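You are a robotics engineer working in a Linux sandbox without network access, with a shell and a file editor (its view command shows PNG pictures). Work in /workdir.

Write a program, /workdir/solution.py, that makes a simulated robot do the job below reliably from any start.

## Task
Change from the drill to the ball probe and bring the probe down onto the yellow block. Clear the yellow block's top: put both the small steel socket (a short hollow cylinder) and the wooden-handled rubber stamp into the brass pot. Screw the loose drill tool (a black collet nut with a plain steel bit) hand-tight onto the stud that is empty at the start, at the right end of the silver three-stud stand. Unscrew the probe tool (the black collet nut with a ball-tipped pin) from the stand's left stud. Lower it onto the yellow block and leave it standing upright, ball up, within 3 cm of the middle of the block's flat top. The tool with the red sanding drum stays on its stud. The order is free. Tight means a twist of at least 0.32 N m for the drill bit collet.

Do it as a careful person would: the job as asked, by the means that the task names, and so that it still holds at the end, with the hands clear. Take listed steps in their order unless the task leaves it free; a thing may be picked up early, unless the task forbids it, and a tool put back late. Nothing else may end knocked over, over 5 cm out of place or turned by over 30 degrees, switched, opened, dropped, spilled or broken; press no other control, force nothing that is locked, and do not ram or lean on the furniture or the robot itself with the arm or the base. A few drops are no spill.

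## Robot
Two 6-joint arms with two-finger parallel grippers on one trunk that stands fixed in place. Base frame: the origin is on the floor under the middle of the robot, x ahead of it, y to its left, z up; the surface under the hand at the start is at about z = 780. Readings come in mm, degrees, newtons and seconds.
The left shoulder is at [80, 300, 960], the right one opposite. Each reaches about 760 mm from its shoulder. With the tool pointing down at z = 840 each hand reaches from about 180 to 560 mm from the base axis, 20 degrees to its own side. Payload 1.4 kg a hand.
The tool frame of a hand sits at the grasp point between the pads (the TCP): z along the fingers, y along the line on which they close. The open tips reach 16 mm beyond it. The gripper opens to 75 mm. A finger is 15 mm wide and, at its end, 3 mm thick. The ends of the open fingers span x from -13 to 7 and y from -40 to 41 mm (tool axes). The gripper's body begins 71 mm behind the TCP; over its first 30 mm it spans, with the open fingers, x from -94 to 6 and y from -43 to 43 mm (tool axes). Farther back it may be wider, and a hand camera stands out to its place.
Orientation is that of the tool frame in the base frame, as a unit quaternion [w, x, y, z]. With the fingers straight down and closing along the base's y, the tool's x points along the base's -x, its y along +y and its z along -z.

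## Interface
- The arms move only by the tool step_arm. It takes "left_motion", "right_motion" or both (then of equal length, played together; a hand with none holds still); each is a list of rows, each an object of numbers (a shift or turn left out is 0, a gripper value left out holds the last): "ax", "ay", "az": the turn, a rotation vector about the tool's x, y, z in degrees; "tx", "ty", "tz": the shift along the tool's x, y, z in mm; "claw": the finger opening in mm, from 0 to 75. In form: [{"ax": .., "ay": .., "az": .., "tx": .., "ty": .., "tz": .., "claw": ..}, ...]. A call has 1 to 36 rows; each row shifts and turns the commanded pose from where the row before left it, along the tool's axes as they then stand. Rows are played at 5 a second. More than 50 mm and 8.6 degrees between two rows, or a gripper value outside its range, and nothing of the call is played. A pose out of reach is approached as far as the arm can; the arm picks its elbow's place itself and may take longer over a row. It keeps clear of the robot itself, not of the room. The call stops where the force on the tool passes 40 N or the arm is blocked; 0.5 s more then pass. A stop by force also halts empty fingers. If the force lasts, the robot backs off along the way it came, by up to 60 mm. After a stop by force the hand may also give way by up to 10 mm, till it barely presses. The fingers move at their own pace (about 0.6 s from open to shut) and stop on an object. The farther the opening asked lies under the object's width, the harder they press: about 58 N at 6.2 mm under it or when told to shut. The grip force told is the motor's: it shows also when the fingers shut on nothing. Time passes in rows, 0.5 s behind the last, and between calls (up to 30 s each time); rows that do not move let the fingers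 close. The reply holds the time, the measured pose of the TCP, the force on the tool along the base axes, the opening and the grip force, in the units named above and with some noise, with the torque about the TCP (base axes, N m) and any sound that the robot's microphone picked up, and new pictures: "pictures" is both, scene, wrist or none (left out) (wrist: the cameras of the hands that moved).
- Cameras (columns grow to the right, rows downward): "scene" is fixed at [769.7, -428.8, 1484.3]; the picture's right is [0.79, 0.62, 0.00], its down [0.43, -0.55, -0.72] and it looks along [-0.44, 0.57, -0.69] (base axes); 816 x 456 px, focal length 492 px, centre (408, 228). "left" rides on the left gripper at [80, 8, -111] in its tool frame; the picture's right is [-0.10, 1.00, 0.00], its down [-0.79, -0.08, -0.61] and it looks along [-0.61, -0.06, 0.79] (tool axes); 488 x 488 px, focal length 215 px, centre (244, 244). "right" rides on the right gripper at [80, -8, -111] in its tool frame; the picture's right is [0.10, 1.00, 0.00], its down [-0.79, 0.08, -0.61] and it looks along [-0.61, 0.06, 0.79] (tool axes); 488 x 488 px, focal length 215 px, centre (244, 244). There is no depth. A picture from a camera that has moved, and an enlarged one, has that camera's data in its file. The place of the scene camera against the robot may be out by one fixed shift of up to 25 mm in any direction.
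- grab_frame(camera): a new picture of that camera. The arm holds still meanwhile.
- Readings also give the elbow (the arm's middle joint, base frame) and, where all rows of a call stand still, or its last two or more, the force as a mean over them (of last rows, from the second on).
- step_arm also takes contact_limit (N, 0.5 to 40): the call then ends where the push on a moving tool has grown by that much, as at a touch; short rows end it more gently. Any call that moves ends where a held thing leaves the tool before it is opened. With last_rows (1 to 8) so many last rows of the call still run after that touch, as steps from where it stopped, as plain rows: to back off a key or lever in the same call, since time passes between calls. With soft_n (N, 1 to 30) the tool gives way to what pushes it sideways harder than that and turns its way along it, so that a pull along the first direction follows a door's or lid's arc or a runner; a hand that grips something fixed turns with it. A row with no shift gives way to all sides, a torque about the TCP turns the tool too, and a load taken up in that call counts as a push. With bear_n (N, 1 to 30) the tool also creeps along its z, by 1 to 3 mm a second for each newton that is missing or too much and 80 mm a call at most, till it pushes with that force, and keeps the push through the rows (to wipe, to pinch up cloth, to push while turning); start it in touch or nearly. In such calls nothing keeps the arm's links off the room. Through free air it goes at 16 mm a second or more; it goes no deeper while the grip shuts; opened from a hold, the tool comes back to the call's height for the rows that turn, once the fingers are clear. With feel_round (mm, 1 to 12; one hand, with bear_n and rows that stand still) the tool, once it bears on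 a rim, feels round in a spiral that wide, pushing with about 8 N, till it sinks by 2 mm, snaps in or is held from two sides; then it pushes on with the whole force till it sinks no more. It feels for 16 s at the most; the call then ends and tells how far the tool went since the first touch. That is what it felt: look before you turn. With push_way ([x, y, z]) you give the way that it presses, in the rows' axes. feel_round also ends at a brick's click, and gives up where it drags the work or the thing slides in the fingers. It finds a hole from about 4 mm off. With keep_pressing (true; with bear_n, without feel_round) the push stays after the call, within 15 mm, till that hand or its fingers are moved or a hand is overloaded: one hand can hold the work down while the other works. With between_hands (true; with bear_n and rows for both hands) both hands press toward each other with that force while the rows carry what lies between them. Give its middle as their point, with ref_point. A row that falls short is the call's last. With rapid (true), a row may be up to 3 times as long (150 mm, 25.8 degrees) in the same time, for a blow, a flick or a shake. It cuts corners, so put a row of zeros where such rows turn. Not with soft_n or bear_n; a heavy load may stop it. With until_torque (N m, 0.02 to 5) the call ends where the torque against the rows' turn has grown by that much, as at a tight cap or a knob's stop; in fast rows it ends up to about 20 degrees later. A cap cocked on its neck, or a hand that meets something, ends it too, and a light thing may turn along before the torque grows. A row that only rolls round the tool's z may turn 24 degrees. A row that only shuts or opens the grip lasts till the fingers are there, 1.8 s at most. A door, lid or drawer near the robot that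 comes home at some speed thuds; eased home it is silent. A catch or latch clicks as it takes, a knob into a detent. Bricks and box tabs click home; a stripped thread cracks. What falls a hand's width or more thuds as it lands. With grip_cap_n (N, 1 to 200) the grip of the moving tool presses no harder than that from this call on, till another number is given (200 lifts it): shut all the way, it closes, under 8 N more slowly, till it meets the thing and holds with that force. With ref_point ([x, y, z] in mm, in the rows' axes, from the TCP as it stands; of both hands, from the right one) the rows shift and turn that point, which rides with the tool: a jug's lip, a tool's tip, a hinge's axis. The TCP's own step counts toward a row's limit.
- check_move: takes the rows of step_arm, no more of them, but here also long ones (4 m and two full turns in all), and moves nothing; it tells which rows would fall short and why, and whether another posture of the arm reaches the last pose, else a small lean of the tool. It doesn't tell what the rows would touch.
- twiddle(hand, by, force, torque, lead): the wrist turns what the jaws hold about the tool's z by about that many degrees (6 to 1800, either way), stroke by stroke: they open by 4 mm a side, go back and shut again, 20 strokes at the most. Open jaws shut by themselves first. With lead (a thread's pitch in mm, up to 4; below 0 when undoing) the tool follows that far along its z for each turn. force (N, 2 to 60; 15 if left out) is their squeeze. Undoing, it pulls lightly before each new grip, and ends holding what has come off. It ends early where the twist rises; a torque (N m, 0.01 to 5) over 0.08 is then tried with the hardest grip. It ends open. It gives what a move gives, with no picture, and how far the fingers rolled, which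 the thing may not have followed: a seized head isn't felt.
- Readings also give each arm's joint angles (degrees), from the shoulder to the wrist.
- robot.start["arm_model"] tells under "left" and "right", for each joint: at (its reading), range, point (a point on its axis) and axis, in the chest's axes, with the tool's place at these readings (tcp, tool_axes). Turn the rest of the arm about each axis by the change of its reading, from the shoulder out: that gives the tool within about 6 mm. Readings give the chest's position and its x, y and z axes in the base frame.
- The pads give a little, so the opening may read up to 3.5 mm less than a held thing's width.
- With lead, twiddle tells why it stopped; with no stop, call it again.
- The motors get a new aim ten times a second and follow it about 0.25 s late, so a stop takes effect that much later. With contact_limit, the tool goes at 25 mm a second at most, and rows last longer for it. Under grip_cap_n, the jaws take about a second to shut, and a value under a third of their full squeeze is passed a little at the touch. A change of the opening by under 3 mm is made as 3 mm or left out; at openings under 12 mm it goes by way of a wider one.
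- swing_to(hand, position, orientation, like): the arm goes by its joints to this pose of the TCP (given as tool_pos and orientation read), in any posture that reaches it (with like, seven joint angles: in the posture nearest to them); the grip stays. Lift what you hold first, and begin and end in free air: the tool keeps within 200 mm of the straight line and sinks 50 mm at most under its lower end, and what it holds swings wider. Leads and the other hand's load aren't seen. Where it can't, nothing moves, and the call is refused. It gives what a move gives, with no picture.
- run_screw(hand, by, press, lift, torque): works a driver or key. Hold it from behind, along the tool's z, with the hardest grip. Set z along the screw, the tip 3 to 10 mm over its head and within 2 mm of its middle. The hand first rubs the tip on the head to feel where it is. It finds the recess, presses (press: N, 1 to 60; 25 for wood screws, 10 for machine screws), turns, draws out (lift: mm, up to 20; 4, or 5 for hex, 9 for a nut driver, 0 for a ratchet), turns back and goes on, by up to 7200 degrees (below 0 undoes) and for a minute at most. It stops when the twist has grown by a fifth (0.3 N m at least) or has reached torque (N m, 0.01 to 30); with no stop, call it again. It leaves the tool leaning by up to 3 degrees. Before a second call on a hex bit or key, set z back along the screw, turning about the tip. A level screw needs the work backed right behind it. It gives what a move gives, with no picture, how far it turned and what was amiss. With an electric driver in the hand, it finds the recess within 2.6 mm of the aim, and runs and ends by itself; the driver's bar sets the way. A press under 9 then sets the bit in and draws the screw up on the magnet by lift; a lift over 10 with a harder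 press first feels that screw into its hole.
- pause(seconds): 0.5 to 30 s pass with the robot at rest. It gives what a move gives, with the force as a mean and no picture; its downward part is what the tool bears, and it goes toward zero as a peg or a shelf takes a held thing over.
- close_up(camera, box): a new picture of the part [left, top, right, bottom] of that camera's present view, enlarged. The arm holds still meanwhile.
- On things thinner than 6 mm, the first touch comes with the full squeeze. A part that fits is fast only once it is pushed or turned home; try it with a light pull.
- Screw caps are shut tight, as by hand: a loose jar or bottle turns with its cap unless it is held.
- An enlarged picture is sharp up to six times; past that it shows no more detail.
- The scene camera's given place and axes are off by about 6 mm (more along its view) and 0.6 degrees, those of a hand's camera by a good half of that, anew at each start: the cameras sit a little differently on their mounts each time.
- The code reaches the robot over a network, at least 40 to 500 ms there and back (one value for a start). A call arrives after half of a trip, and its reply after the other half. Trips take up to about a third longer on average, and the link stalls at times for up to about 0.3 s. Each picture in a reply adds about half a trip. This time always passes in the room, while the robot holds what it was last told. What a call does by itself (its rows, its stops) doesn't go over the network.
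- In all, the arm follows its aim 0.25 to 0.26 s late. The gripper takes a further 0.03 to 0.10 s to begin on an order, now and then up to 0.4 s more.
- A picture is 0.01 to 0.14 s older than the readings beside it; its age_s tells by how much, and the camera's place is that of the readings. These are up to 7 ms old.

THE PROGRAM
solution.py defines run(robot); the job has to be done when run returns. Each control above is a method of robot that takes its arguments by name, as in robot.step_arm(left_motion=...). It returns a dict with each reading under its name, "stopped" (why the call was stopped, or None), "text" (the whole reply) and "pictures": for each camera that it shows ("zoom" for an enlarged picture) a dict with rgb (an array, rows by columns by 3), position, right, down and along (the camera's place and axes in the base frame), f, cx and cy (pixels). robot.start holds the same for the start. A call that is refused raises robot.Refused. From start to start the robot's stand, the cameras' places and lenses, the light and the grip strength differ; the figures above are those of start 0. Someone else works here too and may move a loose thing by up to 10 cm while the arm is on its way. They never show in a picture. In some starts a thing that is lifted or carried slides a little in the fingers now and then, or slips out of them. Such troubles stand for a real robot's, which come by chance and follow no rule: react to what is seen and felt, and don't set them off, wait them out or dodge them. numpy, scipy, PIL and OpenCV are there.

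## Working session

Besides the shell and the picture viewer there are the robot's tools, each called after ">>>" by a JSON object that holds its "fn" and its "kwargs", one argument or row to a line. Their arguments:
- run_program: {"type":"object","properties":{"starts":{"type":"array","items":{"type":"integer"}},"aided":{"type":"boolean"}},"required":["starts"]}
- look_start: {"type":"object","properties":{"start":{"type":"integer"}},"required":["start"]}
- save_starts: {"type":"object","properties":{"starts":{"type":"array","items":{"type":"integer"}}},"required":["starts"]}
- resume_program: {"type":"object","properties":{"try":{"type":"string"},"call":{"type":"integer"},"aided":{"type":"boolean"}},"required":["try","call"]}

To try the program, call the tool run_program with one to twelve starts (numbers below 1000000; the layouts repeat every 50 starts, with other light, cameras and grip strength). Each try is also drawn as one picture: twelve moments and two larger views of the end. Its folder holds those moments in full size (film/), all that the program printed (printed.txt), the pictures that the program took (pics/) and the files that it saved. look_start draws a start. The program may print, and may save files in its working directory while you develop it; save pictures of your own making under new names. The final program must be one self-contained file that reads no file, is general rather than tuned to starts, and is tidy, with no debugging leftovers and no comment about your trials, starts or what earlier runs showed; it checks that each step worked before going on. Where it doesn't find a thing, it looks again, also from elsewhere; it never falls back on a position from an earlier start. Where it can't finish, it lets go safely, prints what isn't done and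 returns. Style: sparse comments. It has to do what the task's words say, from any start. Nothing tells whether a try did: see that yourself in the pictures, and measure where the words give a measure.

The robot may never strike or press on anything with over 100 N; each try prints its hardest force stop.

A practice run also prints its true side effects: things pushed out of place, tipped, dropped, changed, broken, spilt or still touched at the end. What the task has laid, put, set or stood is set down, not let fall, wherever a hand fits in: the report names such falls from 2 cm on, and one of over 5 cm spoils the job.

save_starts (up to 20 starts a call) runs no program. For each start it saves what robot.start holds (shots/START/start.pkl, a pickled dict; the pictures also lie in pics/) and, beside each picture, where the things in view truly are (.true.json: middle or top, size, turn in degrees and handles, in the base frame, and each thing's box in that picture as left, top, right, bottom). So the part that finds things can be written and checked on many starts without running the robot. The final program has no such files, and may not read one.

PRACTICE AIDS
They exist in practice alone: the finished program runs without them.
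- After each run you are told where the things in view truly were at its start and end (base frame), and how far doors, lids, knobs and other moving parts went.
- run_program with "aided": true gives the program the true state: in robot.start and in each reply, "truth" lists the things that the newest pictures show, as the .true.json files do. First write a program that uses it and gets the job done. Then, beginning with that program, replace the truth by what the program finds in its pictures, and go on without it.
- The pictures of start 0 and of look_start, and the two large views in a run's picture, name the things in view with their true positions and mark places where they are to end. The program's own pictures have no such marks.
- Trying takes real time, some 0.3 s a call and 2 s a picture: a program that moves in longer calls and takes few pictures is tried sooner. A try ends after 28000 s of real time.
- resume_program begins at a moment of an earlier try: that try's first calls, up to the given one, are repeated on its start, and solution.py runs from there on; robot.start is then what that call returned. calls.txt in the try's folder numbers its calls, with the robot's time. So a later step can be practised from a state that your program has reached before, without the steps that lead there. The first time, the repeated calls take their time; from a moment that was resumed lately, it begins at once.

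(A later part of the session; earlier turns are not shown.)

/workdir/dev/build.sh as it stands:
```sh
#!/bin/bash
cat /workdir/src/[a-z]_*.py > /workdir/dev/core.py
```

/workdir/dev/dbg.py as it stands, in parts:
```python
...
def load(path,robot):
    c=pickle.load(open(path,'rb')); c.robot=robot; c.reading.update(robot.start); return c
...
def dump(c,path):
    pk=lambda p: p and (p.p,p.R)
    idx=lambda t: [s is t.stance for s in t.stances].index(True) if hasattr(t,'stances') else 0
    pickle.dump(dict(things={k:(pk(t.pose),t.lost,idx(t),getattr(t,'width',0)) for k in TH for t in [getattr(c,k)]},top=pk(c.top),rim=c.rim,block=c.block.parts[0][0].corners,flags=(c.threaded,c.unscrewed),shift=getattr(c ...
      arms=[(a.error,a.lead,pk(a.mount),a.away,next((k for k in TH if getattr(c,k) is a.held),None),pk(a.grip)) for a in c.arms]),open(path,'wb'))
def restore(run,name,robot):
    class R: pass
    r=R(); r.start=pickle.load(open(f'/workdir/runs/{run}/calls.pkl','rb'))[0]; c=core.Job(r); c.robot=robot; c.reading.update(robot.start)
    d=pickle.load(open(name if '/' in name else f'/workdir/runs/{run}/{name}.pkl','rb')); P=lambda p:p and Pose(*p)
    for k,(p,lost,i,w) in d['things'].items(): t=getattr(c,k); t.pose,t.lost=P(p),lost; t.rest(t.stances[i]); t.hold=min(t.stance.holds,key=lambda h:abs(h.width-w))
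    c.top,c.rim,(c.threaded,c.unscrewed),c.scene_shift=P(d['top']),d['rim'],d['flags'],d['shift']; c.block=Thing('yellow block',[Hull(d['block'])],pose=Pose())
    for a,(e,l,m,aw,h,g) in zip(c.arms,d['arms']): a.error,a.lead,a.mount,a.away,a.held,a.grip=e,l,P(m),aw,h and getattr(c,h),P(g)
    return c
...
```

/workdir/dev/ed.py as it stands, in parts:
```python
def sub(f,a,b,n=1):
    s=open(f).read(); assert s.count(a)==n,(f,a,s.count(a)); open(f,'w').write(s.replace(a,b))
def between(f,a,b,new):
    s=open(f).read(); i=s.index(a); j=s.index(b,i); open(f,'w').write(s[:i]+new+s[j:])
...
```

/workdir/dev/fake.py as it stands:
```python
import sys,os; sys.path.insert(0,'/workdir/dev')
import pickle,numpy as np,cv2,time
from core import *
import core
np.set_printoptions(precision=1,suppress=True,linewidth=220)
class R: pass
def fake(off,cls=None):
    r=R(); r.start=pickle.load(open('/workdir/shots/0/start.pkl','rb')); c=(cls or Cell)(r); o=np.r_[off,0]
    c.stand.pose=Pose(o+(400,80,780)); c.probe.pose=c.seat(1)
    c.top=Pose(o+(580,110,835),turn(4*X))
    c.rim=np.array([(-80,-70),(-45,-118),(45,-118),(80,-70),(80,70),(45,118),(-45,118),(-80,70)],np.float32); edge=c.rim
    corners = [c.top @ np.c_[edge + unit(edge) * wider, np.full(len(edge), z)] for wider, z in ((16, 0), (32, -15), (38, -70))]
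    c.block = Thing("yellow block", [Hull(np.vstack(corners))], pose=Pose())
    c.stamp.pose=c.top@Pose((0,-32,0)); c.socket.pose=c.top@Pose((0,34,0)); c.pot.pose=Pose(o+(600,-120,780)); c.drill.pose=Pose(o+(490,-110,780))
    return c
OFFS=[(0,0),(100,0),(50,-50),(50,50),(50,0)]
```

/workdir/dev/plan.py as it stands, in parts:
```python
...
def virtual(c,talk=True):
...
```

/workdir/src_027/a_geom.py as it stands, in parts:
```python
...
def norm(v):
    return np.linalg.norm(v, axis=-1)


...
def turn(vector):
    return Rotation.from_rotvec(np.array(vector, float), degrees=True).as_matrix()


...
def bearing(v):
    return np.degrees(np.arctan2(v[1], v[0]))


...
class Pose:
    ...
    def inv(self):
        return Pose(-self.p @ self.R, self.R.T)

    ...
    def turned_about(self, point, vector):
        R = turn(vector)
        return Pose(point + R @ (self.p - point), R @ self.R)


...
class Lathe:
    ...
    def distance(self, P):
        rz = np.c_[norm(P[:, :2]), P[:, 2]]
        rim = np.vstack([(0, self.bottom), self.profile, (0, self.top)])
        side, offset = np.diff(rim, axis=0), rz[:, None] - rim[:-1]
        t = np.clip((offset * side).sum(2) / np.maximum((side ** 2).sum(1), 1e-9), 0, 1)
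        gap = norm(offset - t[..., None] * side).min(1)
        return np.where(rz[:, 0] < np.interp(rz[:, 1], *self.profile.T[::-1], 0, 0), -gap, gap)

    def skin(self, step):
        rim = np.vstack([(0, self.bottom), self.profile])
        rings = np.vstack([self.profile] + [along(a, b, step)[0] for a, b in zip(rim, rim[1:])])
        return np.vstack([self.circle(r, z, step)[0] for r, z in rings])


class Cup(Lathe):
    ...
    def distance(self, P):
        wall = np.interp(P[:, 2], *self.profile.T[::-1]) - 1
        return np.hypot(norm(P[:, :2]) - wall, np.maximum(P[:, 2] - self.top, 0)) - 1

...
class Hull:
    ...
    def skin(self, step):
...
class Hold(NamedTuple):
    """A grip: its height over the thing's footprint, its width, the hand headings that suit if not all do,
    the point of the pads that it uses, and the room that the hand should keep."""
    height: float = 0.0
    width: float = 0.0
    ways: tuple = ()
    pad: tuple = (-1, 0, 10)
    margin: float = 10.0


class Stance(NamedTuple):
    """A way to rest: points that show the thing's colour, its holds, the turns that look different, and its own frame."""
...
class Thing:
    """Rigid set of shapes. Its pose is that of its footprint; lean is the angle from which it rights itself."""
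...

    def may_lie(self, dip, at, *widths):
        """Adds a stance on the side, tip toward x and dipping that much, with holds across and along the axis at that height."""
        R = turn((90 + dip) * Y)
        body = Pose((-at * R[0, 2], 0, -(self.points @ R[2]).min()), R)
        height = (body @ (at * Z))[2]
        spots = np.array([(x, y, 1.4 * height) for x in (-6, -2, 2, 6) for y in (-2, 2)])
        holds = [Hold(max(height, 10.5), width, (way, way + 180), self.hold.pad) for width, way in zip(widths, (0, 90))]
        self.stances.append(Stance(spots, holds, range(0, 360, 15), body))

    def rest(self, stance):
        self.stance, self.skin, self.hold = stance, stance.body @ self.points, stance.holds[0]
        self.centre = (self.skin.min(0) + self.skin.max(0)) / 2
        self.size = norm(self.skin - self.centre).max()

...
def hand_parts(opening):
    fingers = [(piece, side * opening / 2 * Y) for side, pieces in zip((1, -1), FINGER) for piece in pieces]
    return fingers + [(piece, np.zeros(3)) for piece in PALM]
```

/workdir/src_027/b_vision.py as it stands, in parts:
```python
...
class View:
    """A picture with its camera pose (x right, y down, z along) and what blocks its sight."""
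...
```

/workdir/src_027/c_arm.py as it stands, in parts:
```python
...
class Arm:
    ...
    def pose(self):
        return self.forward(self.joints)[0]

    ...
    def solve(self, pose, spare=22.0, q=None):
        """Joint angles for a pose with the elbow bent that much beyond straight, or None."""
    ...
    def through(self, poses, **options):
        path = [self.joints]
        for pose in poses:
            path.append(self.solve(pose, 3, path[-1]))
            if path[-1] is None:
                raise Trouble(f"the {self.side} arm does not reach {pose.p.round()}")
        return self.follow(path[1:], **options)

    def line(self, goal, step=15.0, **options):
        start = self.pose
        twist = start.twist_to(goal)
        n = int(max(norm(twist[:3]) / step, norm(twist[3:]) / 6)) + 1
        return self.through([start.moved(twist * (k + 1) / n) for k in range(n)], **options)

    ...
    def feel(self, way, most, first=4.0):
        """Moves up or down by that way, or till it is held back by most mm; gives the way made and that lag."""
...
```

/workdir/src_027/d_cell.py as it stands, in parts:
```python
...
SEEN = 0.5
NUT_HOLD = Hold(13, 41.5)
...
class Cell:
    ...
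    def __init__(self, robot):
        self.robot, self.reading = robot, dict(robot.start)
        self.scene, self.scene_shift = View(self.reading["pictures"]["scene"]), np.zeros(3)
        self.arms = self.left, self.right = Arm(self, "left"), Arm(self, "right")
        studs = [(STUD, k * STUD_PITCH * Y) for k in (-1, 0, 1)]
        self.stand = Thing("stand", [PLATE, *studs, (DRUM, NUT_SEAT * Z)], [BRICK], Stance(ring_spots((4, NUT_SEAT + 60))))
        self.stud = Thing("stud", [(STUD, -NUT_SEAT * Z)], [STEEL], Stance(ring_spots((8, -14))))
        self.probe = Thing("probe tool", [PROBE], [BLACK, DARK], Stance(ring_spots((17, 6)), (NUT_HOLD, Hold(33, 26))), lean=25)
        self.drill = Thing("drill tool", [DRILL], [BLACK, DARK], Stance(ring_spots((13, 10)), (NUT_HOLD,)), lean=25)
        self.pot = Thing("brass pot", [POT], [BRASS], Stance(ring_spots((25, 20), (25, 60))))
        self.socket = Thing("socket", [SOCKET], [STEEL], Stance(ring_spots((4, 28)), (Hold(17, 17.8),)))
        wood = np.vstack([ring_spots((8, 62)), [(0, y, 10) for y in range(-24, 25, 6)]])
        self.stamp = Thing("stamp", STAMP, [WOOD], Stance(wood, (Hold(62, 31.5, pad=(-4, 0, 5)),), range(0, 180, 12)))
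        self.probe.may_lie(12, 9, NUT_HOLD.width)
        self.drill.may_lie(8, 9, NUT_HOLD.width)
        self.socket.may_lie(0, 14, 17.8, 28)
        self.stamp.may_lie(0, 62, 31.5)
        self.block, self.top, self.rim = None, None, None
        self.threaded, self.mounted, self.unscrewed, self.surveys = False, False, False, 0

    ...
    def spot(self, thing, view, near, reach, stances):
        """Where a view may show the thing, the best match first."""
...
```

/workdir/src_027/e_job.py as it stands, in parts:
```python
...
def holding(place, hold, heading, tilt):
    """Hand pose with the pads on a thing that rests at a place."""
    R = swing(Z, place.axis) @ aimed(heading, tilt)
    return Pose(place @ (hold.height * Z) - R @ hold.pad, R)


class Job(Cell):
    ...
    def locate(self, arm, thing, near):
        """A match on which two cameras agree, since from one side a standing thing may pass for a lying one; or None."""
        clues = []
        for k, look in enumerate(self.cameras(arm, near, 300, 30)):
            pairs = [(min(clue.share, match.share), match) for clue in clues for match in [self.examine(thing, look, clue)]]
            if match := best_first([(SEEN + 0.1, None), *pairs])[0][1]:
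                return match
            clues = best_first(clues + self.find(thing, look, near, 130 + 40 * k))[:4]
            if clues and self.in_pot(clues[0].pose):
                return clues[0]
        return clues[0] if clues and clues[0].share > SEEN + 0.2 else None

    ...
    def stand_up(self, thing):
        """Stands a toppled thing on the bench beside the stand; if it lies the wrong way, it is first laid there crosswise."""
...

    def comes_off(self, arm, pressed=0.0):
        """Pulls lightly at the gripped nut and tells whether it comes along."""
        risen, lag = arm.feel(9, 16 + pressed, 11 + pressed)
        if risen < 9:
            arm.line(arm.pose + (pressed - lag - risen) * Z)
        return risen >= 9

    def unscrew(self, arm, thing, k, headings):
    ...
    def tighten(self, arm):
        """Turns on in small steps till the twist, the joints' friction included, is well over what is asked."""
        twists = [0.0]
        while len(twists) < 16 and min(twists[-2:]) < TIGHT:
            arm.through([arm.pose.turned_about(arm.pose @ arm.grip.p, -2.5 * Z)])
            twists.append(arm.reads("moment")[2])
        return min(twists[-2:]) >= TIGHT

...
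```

View /workdir/pics/v.jpg

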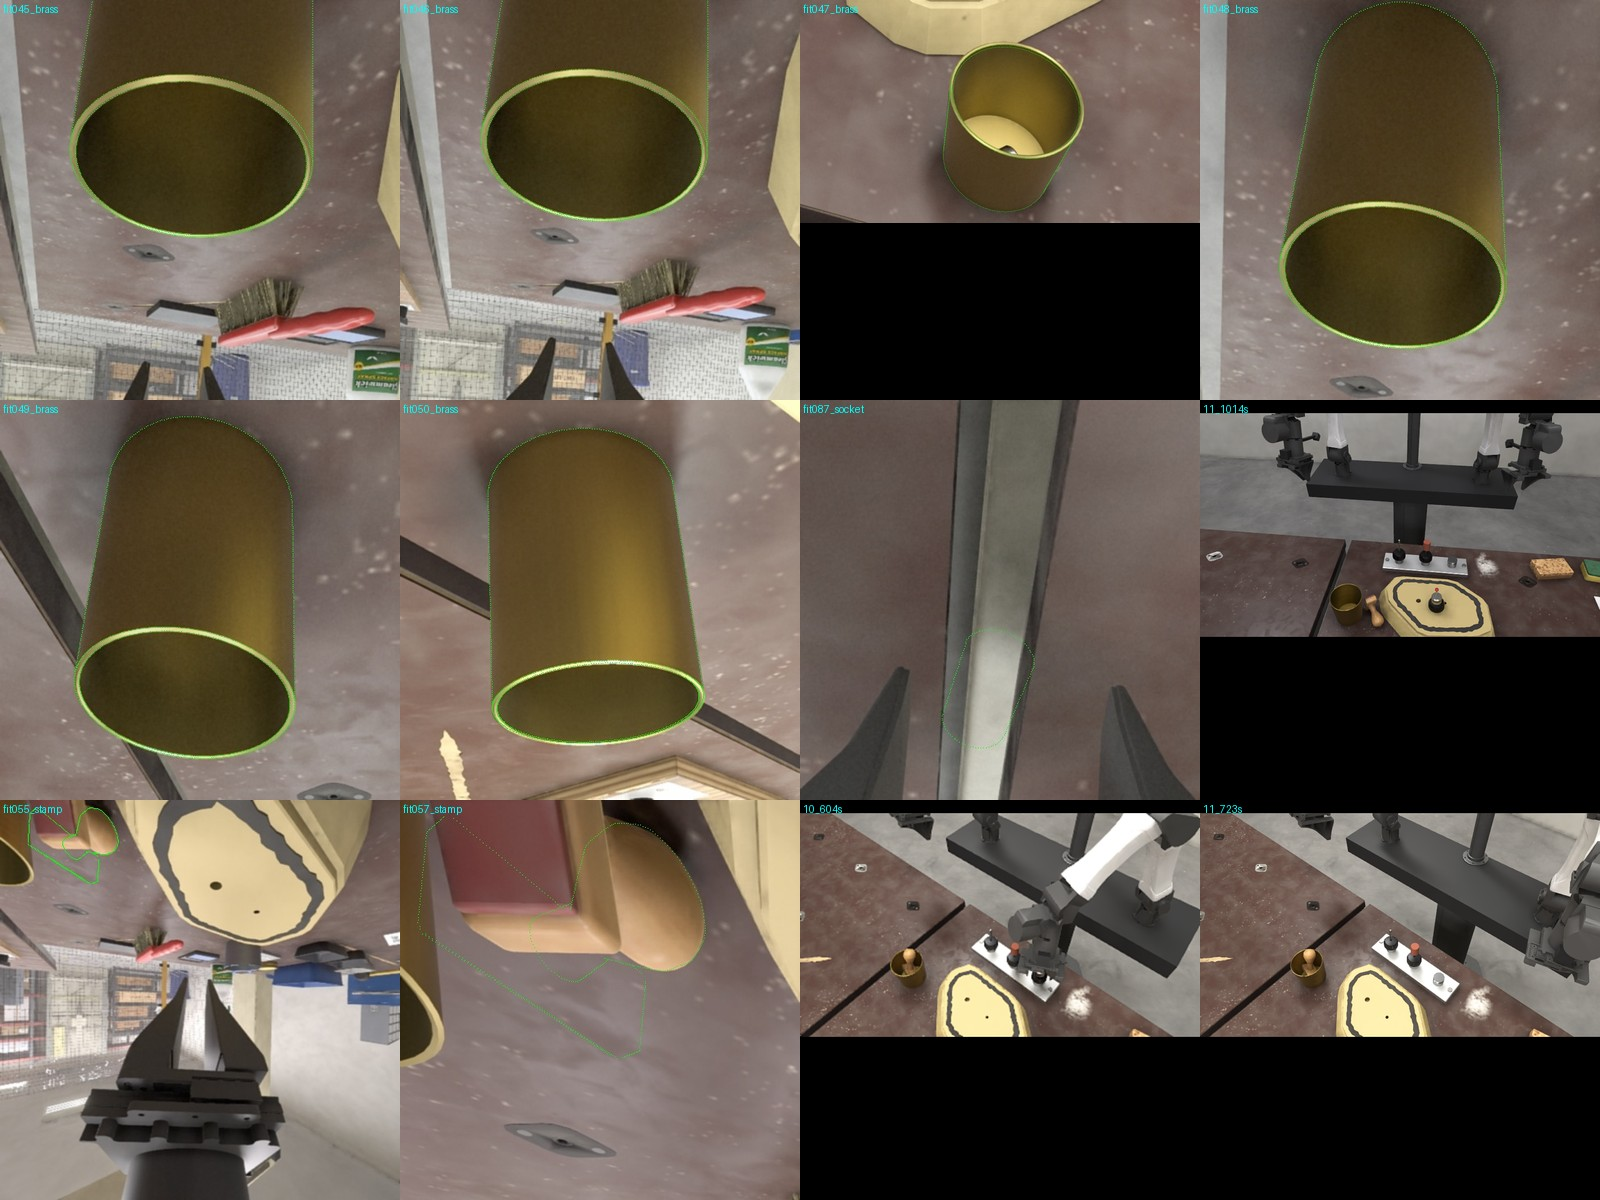

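```bash
cd /workdir/dev; cat > unscr.py <<'E'
import sys,glob,pickle,numpy as np
from scipy.spatial.transform import Rotation as Ro
allsh=[]
for f in sorted(glob.glob('/workdir/runs/02[4679]_start*/calls.pkl')):
    d=f[:-9]; L=open(d+'log.txt').read().split('\n')
    try: a=next(i for i,l in enumerate(L) if l.startswith('X> unscrew probe'))
    except StopIteration: continue
    ns=[]
    for l in L[a+1:]:
        if l.startswith('X') and not l.startswith('X<'): break
        if l.startswith('#'): ns.append(int(l[1:].split()[0]))
    C=pickle.load(open(f,'rb'))[1]; R=lambda n:Ro.from_quat(np.roll(C[n-1][2]['left_orientation'],-1)); P=lambda n:np.array(C[n-1][2]['left_tool_pos'])
    yaw=lambda n,m:(R(m)*R(n).inv()).as_rotvec(degrees=True)[2]
    tot=0; sh=[]; dy=[]; py=[]; last=None
    for n in ns:
        k=C[n-1][1]; rows=k.get('left_motion',[])
        if not rows: continue
        if C[n-2][2].get('left_grasp_force',0)>20 and len(rows)>8: tot+=yaw(n-1,n); last=n; st=yaw(n-1,n)
        if rows[0].get('claw',0)>50: sh.append(np.linalg.norm((P(n-1)-P(n-2))[:2])); dy.append(yaw(n-2,n-1)); py.append(yaw(last,n-2))
    allsh+=sh
    print(d.split('/')[-2],'n',len(sh)+1,'stroke %.0f total %.0f'%(st,tot),'shift max %.1f last %.1f'%(max(sh),sh[-1]),'return yaw %.1f..%.1f'%(min(dy),max(dy)),'pull yaw %.1f..%.1f'%(min(py),max(py)))
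print(np.percentile(allsh,[50,90,99,100]))
E
python3 unscr.py | cut -c1-130; grep -n "detect.*socket" ../runs/029_start71/log.txt | sed -n '12,60p' | awk '$(NF-1)>0.5' | cut -c1-120
```

```text
024_start11 n 14 stroke 119 total 1668 shift max 0.7 last 0.2 return yaw -0.1..0.4 pull yaw -0.1..0.6
024_start12 n 13 stroke 120 total 1554 shift max 0.4 last 0.4 return yaw -0.1..0.2 pull yaw 0.2..0.7
024_start15 n 13 stroke 120 total 1550 shift max 1.3 last 1.1 return yaw -0.1..0.3 pull yaw 0.5..1.0
024_start20 n 12 stroke 120 total 1432 shift max 1.3 last 1.3 return yaw -0.3..0.2 pull yaw 0.2..1.2
024_start21 n 13 stroke 121 total 1562 shift max 0.5 last 0.5 return yaw -0.1..0.2 pull yaw -0.2..0.3
024_start22 n 13 stroke 118 total 1540 shift max 0.6 last 0.3 return yaw -0.1..0.2 pull yaw 0.2..0.9
024_start23 n 13 stroke 120 total 1544 shift max 0.8 last 0.0 return yaw -0.1..0.3 pull yaw 0.2..0.8
024_start24 n 13 stroke 119 total 1534 shift max 0.5 last 0.4 return yaw -0.1..0.1 pull yaw 0.1..0.7
024_start25 n 13 stroke 120 total 1546 shift max 1.8 last 0.9 return yaw -0.1..0.2 pull yaw 0.2..1.2
024_start26 n 13 stroke 120 total 1551 shift max 0.4 last 0.2 return yaw -0.0..0.5 pull yaw 0.1..0.8
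024_start27 n 13 stroke 121 total 1560 shift max 0.4 last 0.4 return yaw -0.2..0.2 pull yaw 0.0..0.5
024_start3 n 13 stroke 119 total 1546 shift max 1.1 last 0.3 return yaw -0.1..0.2 pull yaw -0.1..0.4
026_start26 n 13 stroke 120 total 1554 shift max 0.5 last 0.2 return yaw -0.1..0.2 pull yaw 0.0..0.8
026_start28 n 13 stroke 120 total 1554 shift max 0.6 last 0.4 return yaw -0.1..0.4 pull yaw 0.3..0.9
026_start29 n 13 stroke 119 total 1541 shift max 0.8 last 0.1 return yaw -0.2..0.3 pull yaw 0.1..1.3
026_start30 n 12 stroke 120 total 1434 shift max 1.1 last 0.6 return yaw -0.1..0.1 pull yaw 0.3..1.2
026_start31 n 13 stroke 120 total 1543 shift max 0.5 last 0.1 return yaw -0.1..0.2 pull yaw 0.2..1.1
026_start32 n 13 stroke 121 total 1556 shift max 0.4 last 0.1 return yaw -0.1..0.1 pull yaw 0.3..1.1
026_start33 n 13 stroke 120 total 1553 shift max 0.6 last 0.3 return yaw -0.1..0.2 pull yaw 0.3..1.1
026_start34 n 14 stroke 120 total 1674 shift max 0.8 last 0.1 return yaw -0.2..0.4 pull yaw 0.4..1.3
026_start35 n 13 stroke 120 total 1542 shift max 0.4 last 0.3 return yaw -0.1..0.2 pull yaw -0.1..0.9
026_start36 n 13 stroke 120 total 1555 shift max 0.7 last 0.3 return yaw -0.2..0.2 pull yaw 0.1..0.8
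026_start37 n 13 stroke 121 total 1558 shift max 0.9 last 0.9 return yaw -0.1..0.3 pull yaw 0.2..1.4
026_start38 n 13 stroke 119 total 1542 shift max 0.6 last 0.3 return yaw -0.1..0.3 pull yaw 0.2..0.9
027_start26 n 13 stroke 120 total 1555 shift max 0.7 last 0.3 return yaw -0.0..0.3 pull yaw 0.1..0.7
027_start28 n 13 stroke 120 total 1551 shift max 0.5 last 0.5 return yaw -0.1..0.4 pull yaw 0.4..1.0
027_start34 n 13 stroke 120 total 1553 shift max 0.5 last 0.1 return yaw -0.0..0.2 pull yaw 0.2..1.1
027_start39 n 13 stroke 119 total 1531 shift max 0.5 last 0.2 return yaw -0.1..0.2 pull yaw 0.2..1.4
027_start40 n 13 stroke 120 total 1551 shift max 0.6 last 0.6 return yaw -0.1..0.3 pull yaw 0.2..1.3
027_start41 n 13 stroke 120 total 1551 shift max 0.5 last 0.4 return yaw -0.2..0.2 pull yaw 0.1..1.3
027_start42 n 13 stroke 120 total 1553 shift max 0.8 last 0.8 return yaw -0.2..0.2 pull yaw 0.2..1.1
027_start43 n 13 stroke 120 total 1548 shift max 0.6 last 0.5 return yaw -0.1..0.1 pull yaw 0.2..0.9
027_start44 n 13 stroke 120 total 1556 shift max 0.7 last 0.7 return yaw -0.1..0.4 pull yaw 0.2..0.8
027_start45 n 13 stroke 120 total 1549 shift max 0.7 last 0.4 return yaw -0.1..0.2 pull yaw 0.0..0.5
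027_start46 n 13 stroke 120 total 1546 shift max 0.7 last 0.2 return yaw -0.1..0.4 pull yaw 0.2..1.0
027_start47 n 13 stroke 120 total 1546 shift max 0.6 last 0.1 return yaw -0.1..0.3 pull yaw 0.1..1.0
029_start60 n 12 stroke 119 total 1431 shift max 1.2 last 1.2 return yaw -0.1..0.3 pull yaw 0.3..1.1
029_start61 n 13 stroke 120 total 1549 shift max 0.6 last 0.6 return yaw -0.1..0.4 pull yaw -0.0..0.7
029_start62 n 13 stroke 120 total 1554 shift max 0.6 last 0.1 return yaw -0.1..0.2 pull yaw 0.2..0.7
029_start63 n 13 stroke 120 total 1553 shift max 0.6 last 0.2 return yaw -0.2..0.2 pull yaw 0.5..1.4
029_start64 n 13 stroke 120 total 1555 shift max 0.5 last 0.3 return yaw -0.1..0.2 pull yaw 0.1..0.8
029_start65 n 14 stroke 119 total 1430 shift max 3.7 last 0.7 return yaw -0.1..0.1 pull yaw -119.2..1.0
029_start66 n 13 stroke 121 total 1557 shift max 0.5 last 0.4 return yaw 0.0..0.3 pull yaw -0.0..0.7
029_start67 n 13 stroke 119 total 1547 shift max 0.8 last 0.1 return yaw -0.1..0.2 pull yaw 0.0..0.8
029_start68 n 13 stroke 119 total 1539 shift max 0.5 last 0.3 return yaw 0.0..0.3 pull yaw 0.1..1.0
029_start69 n 13 stroke 120 total 1549 shift max 0.8 last 0.2 return yaw -0.1..0.1 pull yaw 0.1..1.1
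029_start71 n 13 stroke 120 total 1555 shift max 0.9 last 0.4 return yaw -0.1..0.2 pull yaw -0.0..0.6
029_start76 n 12 stroke 120 total 1433 shift max 0.5 last 0.0 return yaw -0.1..0.5 pull yaw 0.2..0.7
[0.31622777 0.80373546 1.34260841 3.74432905]
309:   detect[68] socket lying [ 607.8 -197.3  779.6] [-0.2  3.2 -2.9] share 0.57 2.6s
312:   detect[70] socket lying [ 622.  -204.2  769.8] [-0.2  0.6 -0.6] share 0.70 0.2s
314:   detect[71] socket lying [ 535.2 -191.8  789.8] [-0.1 -1.3  0.5] share 0.71 0.2s
316:   detect[72] socket lying [ 575.5 -191.8  790.1] [ 0.1 -2.3  1.2] share 0.62 0.2s
365:   detect[89] socket lying [ 525.  -315.9  779.9] [  1.8   3.6 -51.3] share 0.51 1.5s
367:   detect[90] socket lying [ 524.8 -315.7  779.9] [  2.7   5.4 -51.6] share 0.60 0.2s
369:   detect[91] socket lying [ 461.9 -200.4  781.1] [ -4.6   0.  179.8] share 0.57 0.2s
371:   detect[92] socket [ 525.8 -316.2  772. ] [ 1.  -0.6  0. ] share 0.55 0.3s
```

```bash
cd /workdir; for r in 027_start28 027_start45 029_start60 029_start63 029_start64 029_start69; do echo == $r; awk '/^X! put_in_pot/{f=1} f&&/^X> (pick|pass_over)/{exit} f&&(/detect/||/close_up|grab/)' runs/$r/log.txt | sed -E 's/^#[0-9]+ (close_up|grab_frame) \{.camera.: .([a-z]+).*/[\2]/; s/ +detect\[[0-9]+\] socket//; s/\] \[[^]]*\] share/]/; s/ [0-9.]+s$//' | tr '\n' ' ' | tr -s ' '; echo; done; sed -n '296,334p' runs/029_start71/log.txt | sed -E 's/^#[0-9]+ (close_up|grab_frame) \{.camera.: .([a-z]+).*/[\2]/; s/ +detect\[[0-9]+\] socket//; s/\] \[[^]]*\] share/]/; s/ [0-9.]+s$//; s/^#.*step_arm.*/MOVE/' | tr '\n' ' ' | tr -s ' '; cat dev/sol_res.py dev/scen.py | head -60; cat dev/plan.py
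```

```text
== 027_start28
[left] share 0.00 [579.3 175.3 835.2] 0.52 lying share 0.00 lying [581.1 175.3 834.5] 0.54 [left] lying [582.2 174.2 832.9] 0.59 [left] [574.3 178.7 842.6] 0.79 [left] [624.5 91.4 827.6] 0.29 [scene] [573.9 185.8 837.2] 0.83 
== 027_start45
[left] [659.1 265.2 780. ] 0.16 [573.8 90. 831.2] 0.68 lying [646.7 268.3 780. ] 0.13 lying [577.1 85.9 829.7] 0.56 [left] [571.3 92.8 835.3] 0.83 [left] lying [575.2 88.5 833.5] 0.68 [left] lying [578.2 85.4 829.2] 0.62 [scene] [570.7 94.4 833.7] 0.90 [scene] lying [569.7 83. 823.2] 0.38 [scene] lying [571.1 82.7 823.4] 0.33 
== 029_start60
[left] [714. 121.8 780.1] 0.39 [647.8 142. 834.6] 0.68 lying share 0.00 lying [658.7 138.6 834.2] 0.47 [left] [642.2 143.7 838.8] 0.84 [left] lying [653.4 140.9 830.8] 0.68 [left] [708.8 129.7 787.9] 0.42 [scene] [646.5 142.8 834.7] 0.00 [scene] lying [648.2 142. 835.8] 0.00 [scene] [612. -20.4 780. ] 0.33 [487.9 12.6 826.6] 0.26 lying [454. 93. 780.] 0.35 lying [511.1 151.7 836.6] 0.38 [scene] lying [513.4 150.9 842.9] 0.36 [scene] lying [485.6 75.1 831.1] 0.31 [scene] lying [457.6 85.9 786.8] 0.42 [scene] [614.8 -24.5 779.9] 0.23 [scene] lying [511.3 143.1 841.9] 0.29 [right] [643.3 144. 838.5] 0.71 [right] lying [655.6 151.6 839.4] 0.62 
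== 029_start63
[left] [653.9 319.6 780. ] 0.24 [699.2 170.7 833. ] 0.68 lying [618.6 320.7 780. ] 0.30 lying [717.2 165.9 832.2] 0.58 [left] [693.4 172.3 838.1] 0.88 [left] lying [706.1 167.7 838.5] 0.61 [scene] [693.6 175.5 835.1] 0.88 [scene] lying [707.2 164.1 839.7] 0.37 
== 029_start64

== 029_start69

 [ 828.6 -218.5 785.5] 0.27 [right] lying [660. 7.1 825. ] 0.40 [right] lying [ 727.7 -198.7 788. ] 0.30 [right] [695. -66.4 774.4] 0.29 [right] [662.2 -55.9 785.8] 0.32 MOVE [right] [901.6 -92.5 780. ] 0.40 [777.6 91.9 830.9] 0.42 lying [ 607.8 -197.3 779.6] 0.57 lying [729.1 76.6 829.6] 0.31 [right] lying [ 622. -204.2 769.8] 0.70 [right] lying [ 535.2 -191.8 789.8] 0.71 [right] lying [ 575.5 -191.8 790.1] 0.62 [right] [780.2 87. 836.6] 0.29 [right] [901. -87.1 780. ] 0.26 MOVE MOVE [left] lying [ 549.6 -201.4 774.7] 0.35 [left] lying [ 613.6 -196.8 779.1] 0.39 [left] lying [ 587.3 -201.9 774.3] 0.32 [left] [895.9 -56.1 780. ] 0.44 [631. -14.6 823.1] 0.33 lying [936.5 -67.7 780. ] 0.41 lying [671.7 -19.8 822.7] 0.36 [left] import sys; sys.path.insert(0,'/workdir/dev')
from dbg import *
import core, scen
def body(robot):
    run,state,code=scen.pick(robot.start['time_s'])
    job=restore(run,state,robot); exec(code,dict(globals(),job=job))
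run=wrap_run(body)
BOTH="print(job.attempt(job.put_in_pot,job.socket)); print(job.attempt(job.put_in_pot,job.stamp))"
S={315.0:('020_start15','state_175',"a=job.right; job.socket.pose=a.pose@a.grip; job.socket.lost=True; a.held=None; job.back_off();"+BOTH),
   371.1:('020_start12','state_204',"job.socket.lost=True;"+BOTH),
   349.9:('020_start16','state_200',"job.release(job.right,5,110); job.socket.lost=True; job.sight(job.right,job.pot,15);"+BOTH)}
def pick(t): return S[min(S,key=lambda k:abs(k-t))]
from fake import *
def virtual(c,talk=True):
    j3=lambda a,p:int(a.solve(p,3)[2])
    def pick(arm,thing,g):
        if not g: raise Trouble('reach')
        thing.hold=g.hold; arm.held,arm.grip=thing,g.pose.inv@thing.pose
        if talk: print('  pick',thing.name,arm.side,'tilt',g.tilt,'J3',j3(arm,g.pose),g.hold[:2])
        c.trace+=arm.side[0]
    def sd(arm,place,asides=AROUND):
        t=arm.held; pose=c.stand_for(arm,t,arm.grip,place,asides)
        if not pose: raise Trouble('set')
        q=pose@arm.grip; t.pose=Pose(place.p,swing(q.axis,place.axis)@q.R); arm.held=None
        if talk: print('  set',place.p,'lean %.0f tilt %.0f head %.0f'%(angle(q.axis,place.axis),angle(pose.axis,-Z),wrap(bearing(pose.R@Y)-90)),arm.solve(pose,3))
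    c.pick,c.set_down,c.trace=pick,sd,''
    return j3
if __name__=='__main__':
  for off in OFFS:
    c=fake(off,Job); print(off); L,Rr=c.left,c.right; j3=virtual(c)
    c.fetch(c.drill,SLANTS)
    h=c.sweep(Rr,c.drill,c.seat(-1)); print('  sweep',int(h[-1]-h[0])); Rr.held=None; c.drill.pose=c.seat(-1)
    for thing in c.socket,c.stamp:
        arm,pot=Rr,c.pot; t=time.time()
        c.fetch(thing, c.tilts_for_pot(thing)); c.reading['right_grip_width']=thing.width-1.5
        r=(c.stamp_release if thing is c.stamp else c.socket_release)(arm)
        print('  release tilt %.0f low %.0f lean %.0f'%(angle(r.axis,-Z),(r@arm.grip@thing.skin)[:,2].min()-787,angle((r@arm.grip).axis,Z)),'J3',j3(arm,r),'%.1fs'%(time.time()-t)); arm.held=None; thing.pose=None
    g=c.grasp_for(L,c.probe,c.top,SLANTS,[NUT_HOLD]); L.grip=holding(Pose(),NUT_HOLD,0,g.tilt).inv; h=c.sweep(L,c.probe,c.seat(1)); print('  probe tilt',g[3],'J3',j3(L,g[1]),'sweep',int(h[-1]-h[0]))
    L.held=c.probe; c.carry(L,c.probe,[c.top])
```

```bash
cd /workdir; for f in $(grep -lE "slipped out" runs/0{1,2}*_start*/log.txt | grep -v "/025"); do echo $f; grep -nE -B3 -m1 "slipped out" $f | grep -E "step_arm|slipped" | tail -2 | cut -c1-150; grep -E "^X!" $f | sed 's/^X! [a-z_]*: //' | uniq -c | head -4; done; cat dev/faults.py | head -50; cat dev/sol_fault.py
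```

```text
runs/019_start3/log.txt
226-#167 t=297.9 step_arm r n=11   p=[660.0, -63.1, 921.8] F=[-12.6, -5.1, -2.7] M=[0.02, -0.08, 0.0] w=0.0 g=42.4 STOP stopped in row 11 (right hand)
227:X! put_in_pot: the socket slipped out of the fingers
      1 the socket slipped out of the fingers
      2 the socket was not found
      6 the socket cannot be passed to the right hand
runs/020_start15/log.txt
235-#175 t=315.0 step_arm r n=11   p=[613.4, -112.6, 923.3] F=[-0.3, 0.7, -0.8] M=[-0.04, 0.01, 0.01] w=0.0 g=38.3 STOP stopped in row 11 (right hand)
236:X! put_in_pot: the socket slipped out of the fingers
      1 the socket slipped out of the fingers
      8 the socket cannot be passed to the right hand
runs/024_start26/log.txt
568-#442 t=710.8 step_arm l n=4   p=[674.6, 110.9, 889.5] F=[-1.1, 0.9, 0.5] M=[0.0, -0.03, 0.01] w=0.0 g=35.4 STOP stopped in row 1 (left hand): the 
569:X! set_down: the probe tool slipped out of the fingers
      2 the probe tool slipped out of the fingers
      8 the probe tool is out of reach
runs/029_start76/log.txt
314-#217 t=372.3 step_arm r n=11   p=[635.9, 28.0, 970.4] F=[-3.0, -1.3, 0.0] M=[0.04, -0.01, -0.01] w=0.0 g=39.4 STOP stopped in row 5 (right hand): 
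315:X! put_in_pot: the stamp slipped out of the fingers
      1 the stamp slipped out of the fingers
     18 the stamp was not found
"Practice only: lays each thing on its side once, to exercise the recovery."
from dbg import *
import core
WHICH={'drill tool','socket','stamp','probe tool'}
def body(robot):
    rng=np.random.default_rng(int(robot.start['pictures']['scene']['rgb'].sum())%100000); done=set()
    check=core.Job.check_grip
    def hook(job,arm):
        check(job,arm); t=arm.held
        if t.name in done or t.name not in WHICH: return
        done.add(t.name)
        for _ in range(400):
            if t is job.drill: place=Pose(np.r_[arm.source.p[:2]+rng.uniform(-1,1,2)*(35,25)+(-25,-10),TABLE])
            else: place=job.top@Pose(np.r_[rng.uniform(-1,1,2)*(20,35)+(-25,0),0])
            a=rng.uniform(0,360); axis=turn(Z*a)@X
            pose=arm.upright(place,arm.heading_to(place.p)+rng.uniform(-40,40)).turned_about(place.p,axis*(62 if t.lean>20 else 50))
            pose=pose+(place.p[2]+14-(pose@arm.grip@t.skin)[:,2].min())*Z
            if t is not job.drill: pose=pose+(place.p-(pose@arm.grip@t.centre))*(1,1,0)
            if arm.choose([(0,pose)],t.width+25,[t],60) and job.is_free(t,pose@arm.grip,12): break
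        else: log('X- no topple',t.name); return
        arm.travel(pose+40*Z); arm.line(pose); arm.held=None; arm.claw(min(75,t.width+25)); job.call('pause',seconds=1)
        t.pose,t.lost=pose@arm.grip,True; log('X- toppled',t.name,t.pose.p,t.pose.axis)
        raise Moved('toppled')
    core.Job.check_grip=hook
    fd=core.Job.find
    def find(job,t,*a):
        r=fd(job,t,*a); name={'drill tool':'drill bit collet','probe tool':'ball probe collet','stamp':'rubber stamp'}.get(t.name,t.name)
        log('X- find',t.name,r,t.standing,t.pose@t.centre if r else '',tr(robot,name) if name in robot.truth else ''); return r
    core.Job.find=find
    core.run(robot)
import sys; sys.path.insert(0,'/workdir/dev')
from dbg import *
import core, faults
run=wrap_run(faults.body)
```

```bash
cd /workdir/dev; cat ed.py; python3 - <<'E'
from ed import *
sub(J,'''        risen, lag = arm.feel(9, 16 + pressed, 11 + pressed)
        if risen < 9:
            arm.line(arm.pose + (pressed - lag - risen) * Z)
        return risen >= 9
''','''        start = arm.pose.p[2]
        asked = sum(arm.feel(9, 16 + pressed, 11 + pressed))
        if arm.pose.p[2] < start + 9:
            # On the very end of its thread, the nut could still come loose after the pull and drop off.
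            self.screw_on(arm, 6)
        if not (off := arm.pose.p[2] >= start + 9):
            arm.line(arm.pose + (pressed - asked) * Z)
        return off
''')
sub(J,'''    def comes_off(self''','''    def screw_on(self, arm, degrees):
        arm.through([arm.pose.turned_about(arm.pose @ arm.grip.p, -degrees * Z)])

    def comes_off(self''')
sub(J,'''            arm.through([arm.pose.turned_about(arm.pose @ arm.grip.p, -2.5 * Z)])
''','''            self.screw_on(arm, 2.5)
''')
sub(J,"clues[0].share > SEEN + 0.2 else None","clues[0].share > SEEN + 0.3 else None")
sub(G,'''    """A grip: its height over the thing's footprint, its width, the hand headings that suit if not all do,
    the point of the pads that it uses, and the room that the hand should keep."""''','''    """A grip: its height over the thing's footprint, its width, the hand headings that suit if not all do,
    the point of the pads that it uses, the room that the hand should keep, and its place along the footprint's x."""''')
sub(G,'''    margin: float = 10.0
''','''    margin: float = 10.0
    ahead: float = 0.0
''')
between(G,'    def may_lie(','    def rest(','''    def may_lie(self, dip, at, *holds, roll=0):
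        """Adds a stance on the side, tip toward x and dipping that much; the first hold is across the axis at that height."""
        R = turn((90 + dip) * Y) @ turn(roll * Z)
        body = Pose((-at * R[0, 2], 0, -(self.points @ R[2]).min()), R)
        height = (body @ (at * Z))[2]
        spots = np.array([(x, y, 1.4 * height) for x in (-6, -2, 2, 6) for y in (-2, 2)])
        across = self.hold._replace(height=max(height, 10.5), ways=(180,) if roll else (0, 180))
        self.stances.append(Stance(spots, (across, *holds), range(0, 360, 15), body))

''')
sub(C,'''        self.probe.may_lie(12, 9, NUT_HOLD.width)
        self.drill.may_lie(8, 9, NUT_HOLD.width)
        self.socket.may_lie(0, 14, 17.8, 28)
        self.stamp.may_lie(0, 62, 31.5)
''','''        self.probe.may_lie(12, 9)
        self.drill.may_lie(8, 9)
        self.socket.may_lie(0, 14, Hold(10.5, 28, (90, 270)))
        self.stamp.may_lie(0, 62)
        self.stamp.may_lie(17, 62, Hold(48, 31.2, (0, 180), ahead=-47), roll=90)
''')
sub(J,"place @ (hold.height * Z) - R @ hold.pad","place @ (hold.ahead, 0, hold.height) - R @ hold.pad")
E
./build.sh; ls ../runs/029_start76/state_*; cat walk.py | head -40
cat > t6.py <<'E'
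import os,sys; os.chdir('/tmp'); sys.path.insert(0,'/workdir/dev')
from dbg import *
start,calls=pickle.load(open('/workdir/runs/029_start76/calls.pkl','rb'))
class Rb: pass
rb=Rb(); rd=dict(start)
for n,k,r in calls[:219]: rd.update(r)
rb.start=rd; c=restore('029_start76','state_219',rb); t=c.stamp
st=t.stances[2]; t.rest(st); print(st.holds, t.skin.min(0),t.skin.max(0), (st.body@np.array([(0,0,10),(0,0,62)])), t.skin[t.skin[:,2]<1])
for n,(name,k,r) in enumerate(calls[219:262],220):
    c.reading.update(r)
    if name in('grab_frame','close_up'):
        pic=list(r['pictures'].values())[0]; cam=k['camera']
        if cam=='scene': v=View(pic); v.pose=v.pose+c.scene_shift
        else: a=getattr(c,cam); v=View(pic,a.pose@a.mount,a.grey,[Thing('hand',hand_parts(a.opening),pose=a.pose)])
        if name=='grab_frame' or k['box'][2]-k['box'][0]>250:
            m=c.spot(t,v,np.array([660,0,810.]),130,t.stances); print(n,cam,[(round(x.share,2),x.pose.p.round(),round(bearing(x.pose.R[:,0])),[s is x.stance for s in t.stances].index(True)) for x in m[:2]])
            if m and m[0].share>.7: pickle.dump((m[0].pose.p,m[0].pose.R),open('/tmp/stamp76.pkl','wb'))
E
python3 t6.py
```

```text
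def sub(f,a,b,n=1):
    s=open(f).read(); assert s.count(a)==n,(f,a,s.count(a)); open(f,'w').write(s.replace(a,b))
def between(f,a,b,new):
    s=open(f).read(); i=s.index(a); j=s.index(b,i); open(f,'w').write(s[:i]+new+s[j:])
G,V,A,C,J=('/workdir/src/'+n for n in('a_geom.py','b_vision.py','c_arm.py','d_cell.py','e_job.py'))
../runs/029_start76/state_021.pkl
../runs/029_start76/state_123.pkl
../runs/029_start76/state_138.pkl
../runs/029_start76/state_148.pkl
../runs/029_start76/state_151.pkl
../runs/029_start76/state_173.pkl
../runs/029_start76/state_176.pkl
../runs/029_start76/state_177.pkl
../runs/029_start76/state_188.pkl
../runs/029_start76/state_200.pkl
../runs/029_start76/state_203.pkl
../runs/029_start76/state_219.pkl
../runs/029_start76/state_253.pkl
../runs/029_start76/state_287.pkl
../runs/029_start76/state_328.pkl
../runs/029_start76/state_364.pkl
../runs/029_start76/state_477.pkl
../runs/029_start76/state_488.pkl
../runs/029_start76/state_493.pkl
../runs/029_start76/state_520.pkl
../runs/029_start76/state_557.pkl
../runs/029_start76/state_592.pkl
../runs/029_start76/state_626.pkl
../runs/029_start76/state_655.pkl
"Yields the detect results of a recorded run with their views."
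import os,sys,re,glob; os.makedirs('/tmp/w',exist_ok=True); os.chdir('/tmp/w'); sys.path.insert(0,'/workdir/dev')
import dbg; from dbg import *
core.detect=dbg._detect; core.fit=dbg._fit
def walk(run,names=None,inhand=False):
    start,calls=pickle.load(open(f'/workdir/runs/{run}/calls.pkl','rb'))
    states=sorted(int(f[-7:-4]) for f in glob.glob(f'/workdir/runs/{run}/state_*.pkl'))
    class Rb: pass
    rd=dict(start); job=None; cur=None; pic=None; n=0; ctx=''
    for line in open(f'/workdir/runs/{run}/log.txt'):
        if line[0]=='#':
            n=int(line[1:].split()[0]); name,k,r=calls[n-1]; rd.update(r)
            if name in('close_up','grab_frame'): pic=(k['camera'],list(r['pictures'].values())[0],dict(rd))
        elif line.startswith('X> '): ctx+='|'+line[3:].strip(); ctx=ctx[-90:]
        m=re.match(r'\s+(detect|fit)\[(\d+)\] ([a-z ]+?)( lying)? \[(.*?)\] \[(.*?)\].* share ([\d.]+)',line)
        if m and (m[1]=='detect' or inhand) and n>states[0] and (not names or m[3] in names):
            st=max(s for s in states if s<=n)
            if st!=cur: rb=Rb(); rb.start={}; job=restore_fast(run,start,st); cur=st
            cam,p,job.reading=pic
            thing={t.name:t for t in (job.stand,job.stud,job.probe,job.drill,job.pot,job.socket,job.stamp)}[m[3]]; thing.rest(thing.stances[bool(m[4])])
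            pose=Pose(np.array(m[5].split(),float),turn(np.array(m[6].split(),float)))
            if (norm(pose.p)<200)!=inhand: continue
            if cam=='scene': v=View(p); v.pose=v.pose+job.scene_shift
            else:
                arm=getattr(job,cam); bl=[Thing('hand',hand_parts(arm.opening),pose=arm.pose)]
                if arm.held and arm.reads('grasp_force')>20: arm.held.pose=arm.pose@arm.grip; bl.append(arm.held)
                v=View(p,arm.pose@arm.mount,arm.grey,bl)
                if inhand: v=View(p,arm.mount,arm.grey,[Thing('hand',hand_parts(arm.opening),pose=Pose())])
            yield dict(run=run,N=int(m[2]),n=n,job=job,thing=thing,view=v,pose=pose,share=float(m[7]),cam=cam,ctx=ctx)
def restore_fast(run,start,st):
    class R: pass
    r=R(); r.start=start; c=core.Job(r)
    d=pickle.load(open(f'/workdir/runs/{run}/state_{st:03d}.pkl','rb')); P=lambda p:p and Pose(*p)
    for k,(p,lost,i,w) in d['things'].items(): t=getattr(c,k); t.pose,t.lost=P(p),lost; t.rest(t.stances[i]); t.hold=min(t.stance.holds,key=lambda h:abs(h.width-w))
    c.top,c.rim,(c.threaded,c.unscrewed),c.scene_shift=P(d['top']),d['rim'],d['flags'],d['shift']; c.block=Thing('yellow block',[Hull(d['block'])],pose=Pose())
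    for a,(e,l,m,aw,h,g) in zip(c.arms,d['arms']): a.error,a.lead,a.mount,a.away,a.held,a.grip=e,l,P(m),aw,h and getattr(c,h),P(g)
    return c
RUNS=sorted(os.path.basename(f) for p in('024','025','026') for f in glob.glob(f'/workdir/runs/{p}_*'))
(Hold(height=np.float64(16.24802901183149), width=31.5, ways=(180,), pad=(-4, 0, 5), margin=10.0, ahead=0.0), Hold(height=48, width=31.2, ways=(0, 180), pad=(-1, 0, 10), margin=10.0, ahead=-47)) [-67.4 -15.8   0. ] [16.1 15.8 62.5] [[-49.7   0.   31.5]
 [  0.    0.   16.2]] [[-0.4 -3.5  0.3]
 [-0.4  3.5  0.3]
 [ 4.2 -0.   0. ]
 [ 2.1 -5.3  0.9]
 [ 1.9  1.8  0. ]]
220 right [(np.float64(0.78), array([714., -41., 780.]), 33, 2), (np.float64(0.43), array([716., -39., 780.]), 148, 1)]
223 scene [(np.float64(0.88), array([714., -37., 779.]), 33, 2), (np.float64(0.55), array([709., -30., 780.]), 42, 2)]
231 right [(np.float64(0.86), array([714., -41., 779.]), 33, 2), (np.float64(0.53), array([703., -32., 780.]), 48, 2)]
239 right [(np.float64(0.83), array([715., -42., 780.]), 32, 2), (np.float64(0.82), array([715., -42., 780.]), 32, 2)]
248 left [(np.float64(0.84), array([713., -40., 780.]), 35, 2), (np.float64(0.83), array([713., -40., 780.]), 34, 2)]
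254 left [(np.float64(0.88), array([714., -41., 779.]), 34, 2), (np.float64(0.87), array([714., -40., 779.]), 34, 2)]
261 scene [(np.float64(0.86), array([714., -37., 779.]), 34, 2), (np.float64(0.53), array([709., -30., 780.]), 42, 2)]
```

```bash
cd /workdir/dev; sed -i 's/ahead=-47/ahead=-45/' ../src/d_cell.py; ./build.sh; cat > t7.py <<'E'
import os,sys; os.chdir('/tmp'); sys.path.insert(0,'/workdir/dev')
from dbg import *
from plan import virtual
start,calls=pickle.load(open('/workdir/runs/029_start76/calls.pkl','rb'))
class Rb: pass
rb=Rb(); rd=dict(start)
for n,k,r in calls[:219]: rd.update(r)
rb.start=rd; c=restore('029_start76','state_219',rb); t=c.stamp; virtual(c)
t.rest(t.stances[2]); t.pose=Pose((714,-41,780),turn(33*Z)); t.lost=False; a=c.right
for h in (48,52,56):
  for tilt in range(35,71,5):
    hold=t.stance.holds[1]._replace(height=h)
    for head in (33,):
        p=holding(t.pose,hold,head,tilt); q=a.solve(p,9); P=a.body(hold.width+18); f=P[:,2]>-55
        print(h,tilt,None if q is None else q.round(),{o.name[:5]:(round(o.distance(p@P[f])),round(o.distance(p@P[~f]))) for o in (c.pot,c.block,c.stand,c.drill)},'table',round((p@P)[:,2].min()-780))
t0=time.time()
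try: c.stand_up(t)
except Trouble as e: print(e)
print(time.time()-t0)
E
python3 t7.py | cut -c1-170
```

```text
48 35 None {'brass': (-1, 14), 'yello': (15, 61), 'stand': (120, 122), 'drill': (40, 40)} table 38
48 40 None {'brass': (-1, 10), 'yello': (15, 61), 'stand': (115, 116), 'drill': (40, 40)} table 38
48 45 [ 19.  66.  44.  22.  80. -10.] {'brass': (-1, 5), 'yello': (15, 60), 'stand': (110, 111), 'drill': (40, 40)} table 38
48 50 [19. 61. 57.  8. 79. -9.] {'brass': (-1, 1), 'yello': (14, 59), 'stand': (105, 104), 'drill': (40, 40)} table 38
48 55 [18. 58. 66. -3. 78. -8.] {'brass': (-1, 2), 'yello': (14, 58), 'stand': (100, 98), 'drill': (40, 40)} table 26
48 60 [ 18.  56.  74. -14.  77.  -7.] {'brass': (-1, 3), 'yello': (14, 56), 'stand': (95, 91), 'drill': (40, 40)} table 13
48 65 [ 18.  56.  80. -24.  76.  -6.] {'brass': (-1, 0), 'yello': (14, 54), 'stand': (90, 84), 'drill': (40, 40)} table 0
48 70 [ 17.  56.  84. -34.  75.  -5.] {'brass': (-1, 3), 'yello': (14, 51), 'stand': (85, 79), 'drill': (40, 40)} table -12
52 35 None {'brass': (-1, 18), 'yello': (18, 64), 'stand': (122, 124), 'drill': (40, 40)} table 42
52 40 None {'brass': (-1, 14), 'yello': (18, 64), 'stand': (118, 119), 'drill': (40, 40)} table 42
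52 45 [ 19.  66.  43.  22.  80. -10.] {'brass': (-1, 9), 'yello': (17, 63), 'stand': (113, 113), 'drill': (40, 40)} table 42
52 50 [19. 61. 57.  9. 79. -9.] {'brass': (-1, 5), 'yello': (17, 62), 'stand': (108, 107), 'drill': (40, 40)} table 42
52 55 [18. 58. 66. -2. 78. -8.] {'brass': (-1, 2), 'yello': (17, 61), 'stand': (103, 100), 'drill': (40, 40)} table 30
52 60 [ 18.  56.  74. -13.  77.  -7.] {'brass': (-1, 5), 'yello': (17, 59), 'stand': (98, 94), 'drill': (40, 40)} table 17
52 65 [ 18.  55.  80. -24.  76.  -6.] {'brass': (-1, 3), 'yello': (17, 57), 'stand': (93, 87), 'drill': (40, 40)} table 4
52 70 [ 17.  56.  84. -34.  75.  -5.] {'brass': (-1, 3), 'yello': (17, 54), 'stand': (88, 81), 'drill': (40, 40)} table -8
56 35 None {'brass': (-1, 22), 'yello': (21, 67), 'stand': (126, 127), 'drill': (40, 40)} table 46
56 40 None {'brass': (-1, 18), 'yello': (20, 66), 'stand': (121, 122), 'drill': (40, 40)} table 46
56 45 [ 19.  66.  43.  23.  80. -10.] {'brass': (0, 13), 'yello': (20, 66), 'stand': (116, 116), 'drill': (40, 40)} table 46
56 50 [19. 61. 56. 10. 79. -9.] {'brass': (0, 9), 'yello': (20, 65), 'stand': (111, 110), 'drill': (40, 40)} table 46
56 55 [18. 57. 66. -2. 78. -8.] {'brass': (0, 5), 'yello': (20, 64), 'stand': (106, 103), 'drill': (40, 40)} table 34
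56 60 [ 18.  56.  74. -13.  77.  -7.] {'brass': (-1, 5), 'yello': (19, 62), 'stand': (101, 97), 'drill': (40, 40)} table 21
56 65 [ 18.  55.  80. -23.  76.  -6.] {'brass': (-1, 6), 'yello': (19, 59), 'stand': (96, 90), 'drill': (40, 40)} table 8
56 70 [ 17.  55.  84. -33.  75.  -5.] {'brass': (-1, 4), 'yello': (19, 57), 'stand': (91, 83), 'drill': (40, 40)} table -4
the stamp lies where it cannot be stood up
0.5433049201965332
```

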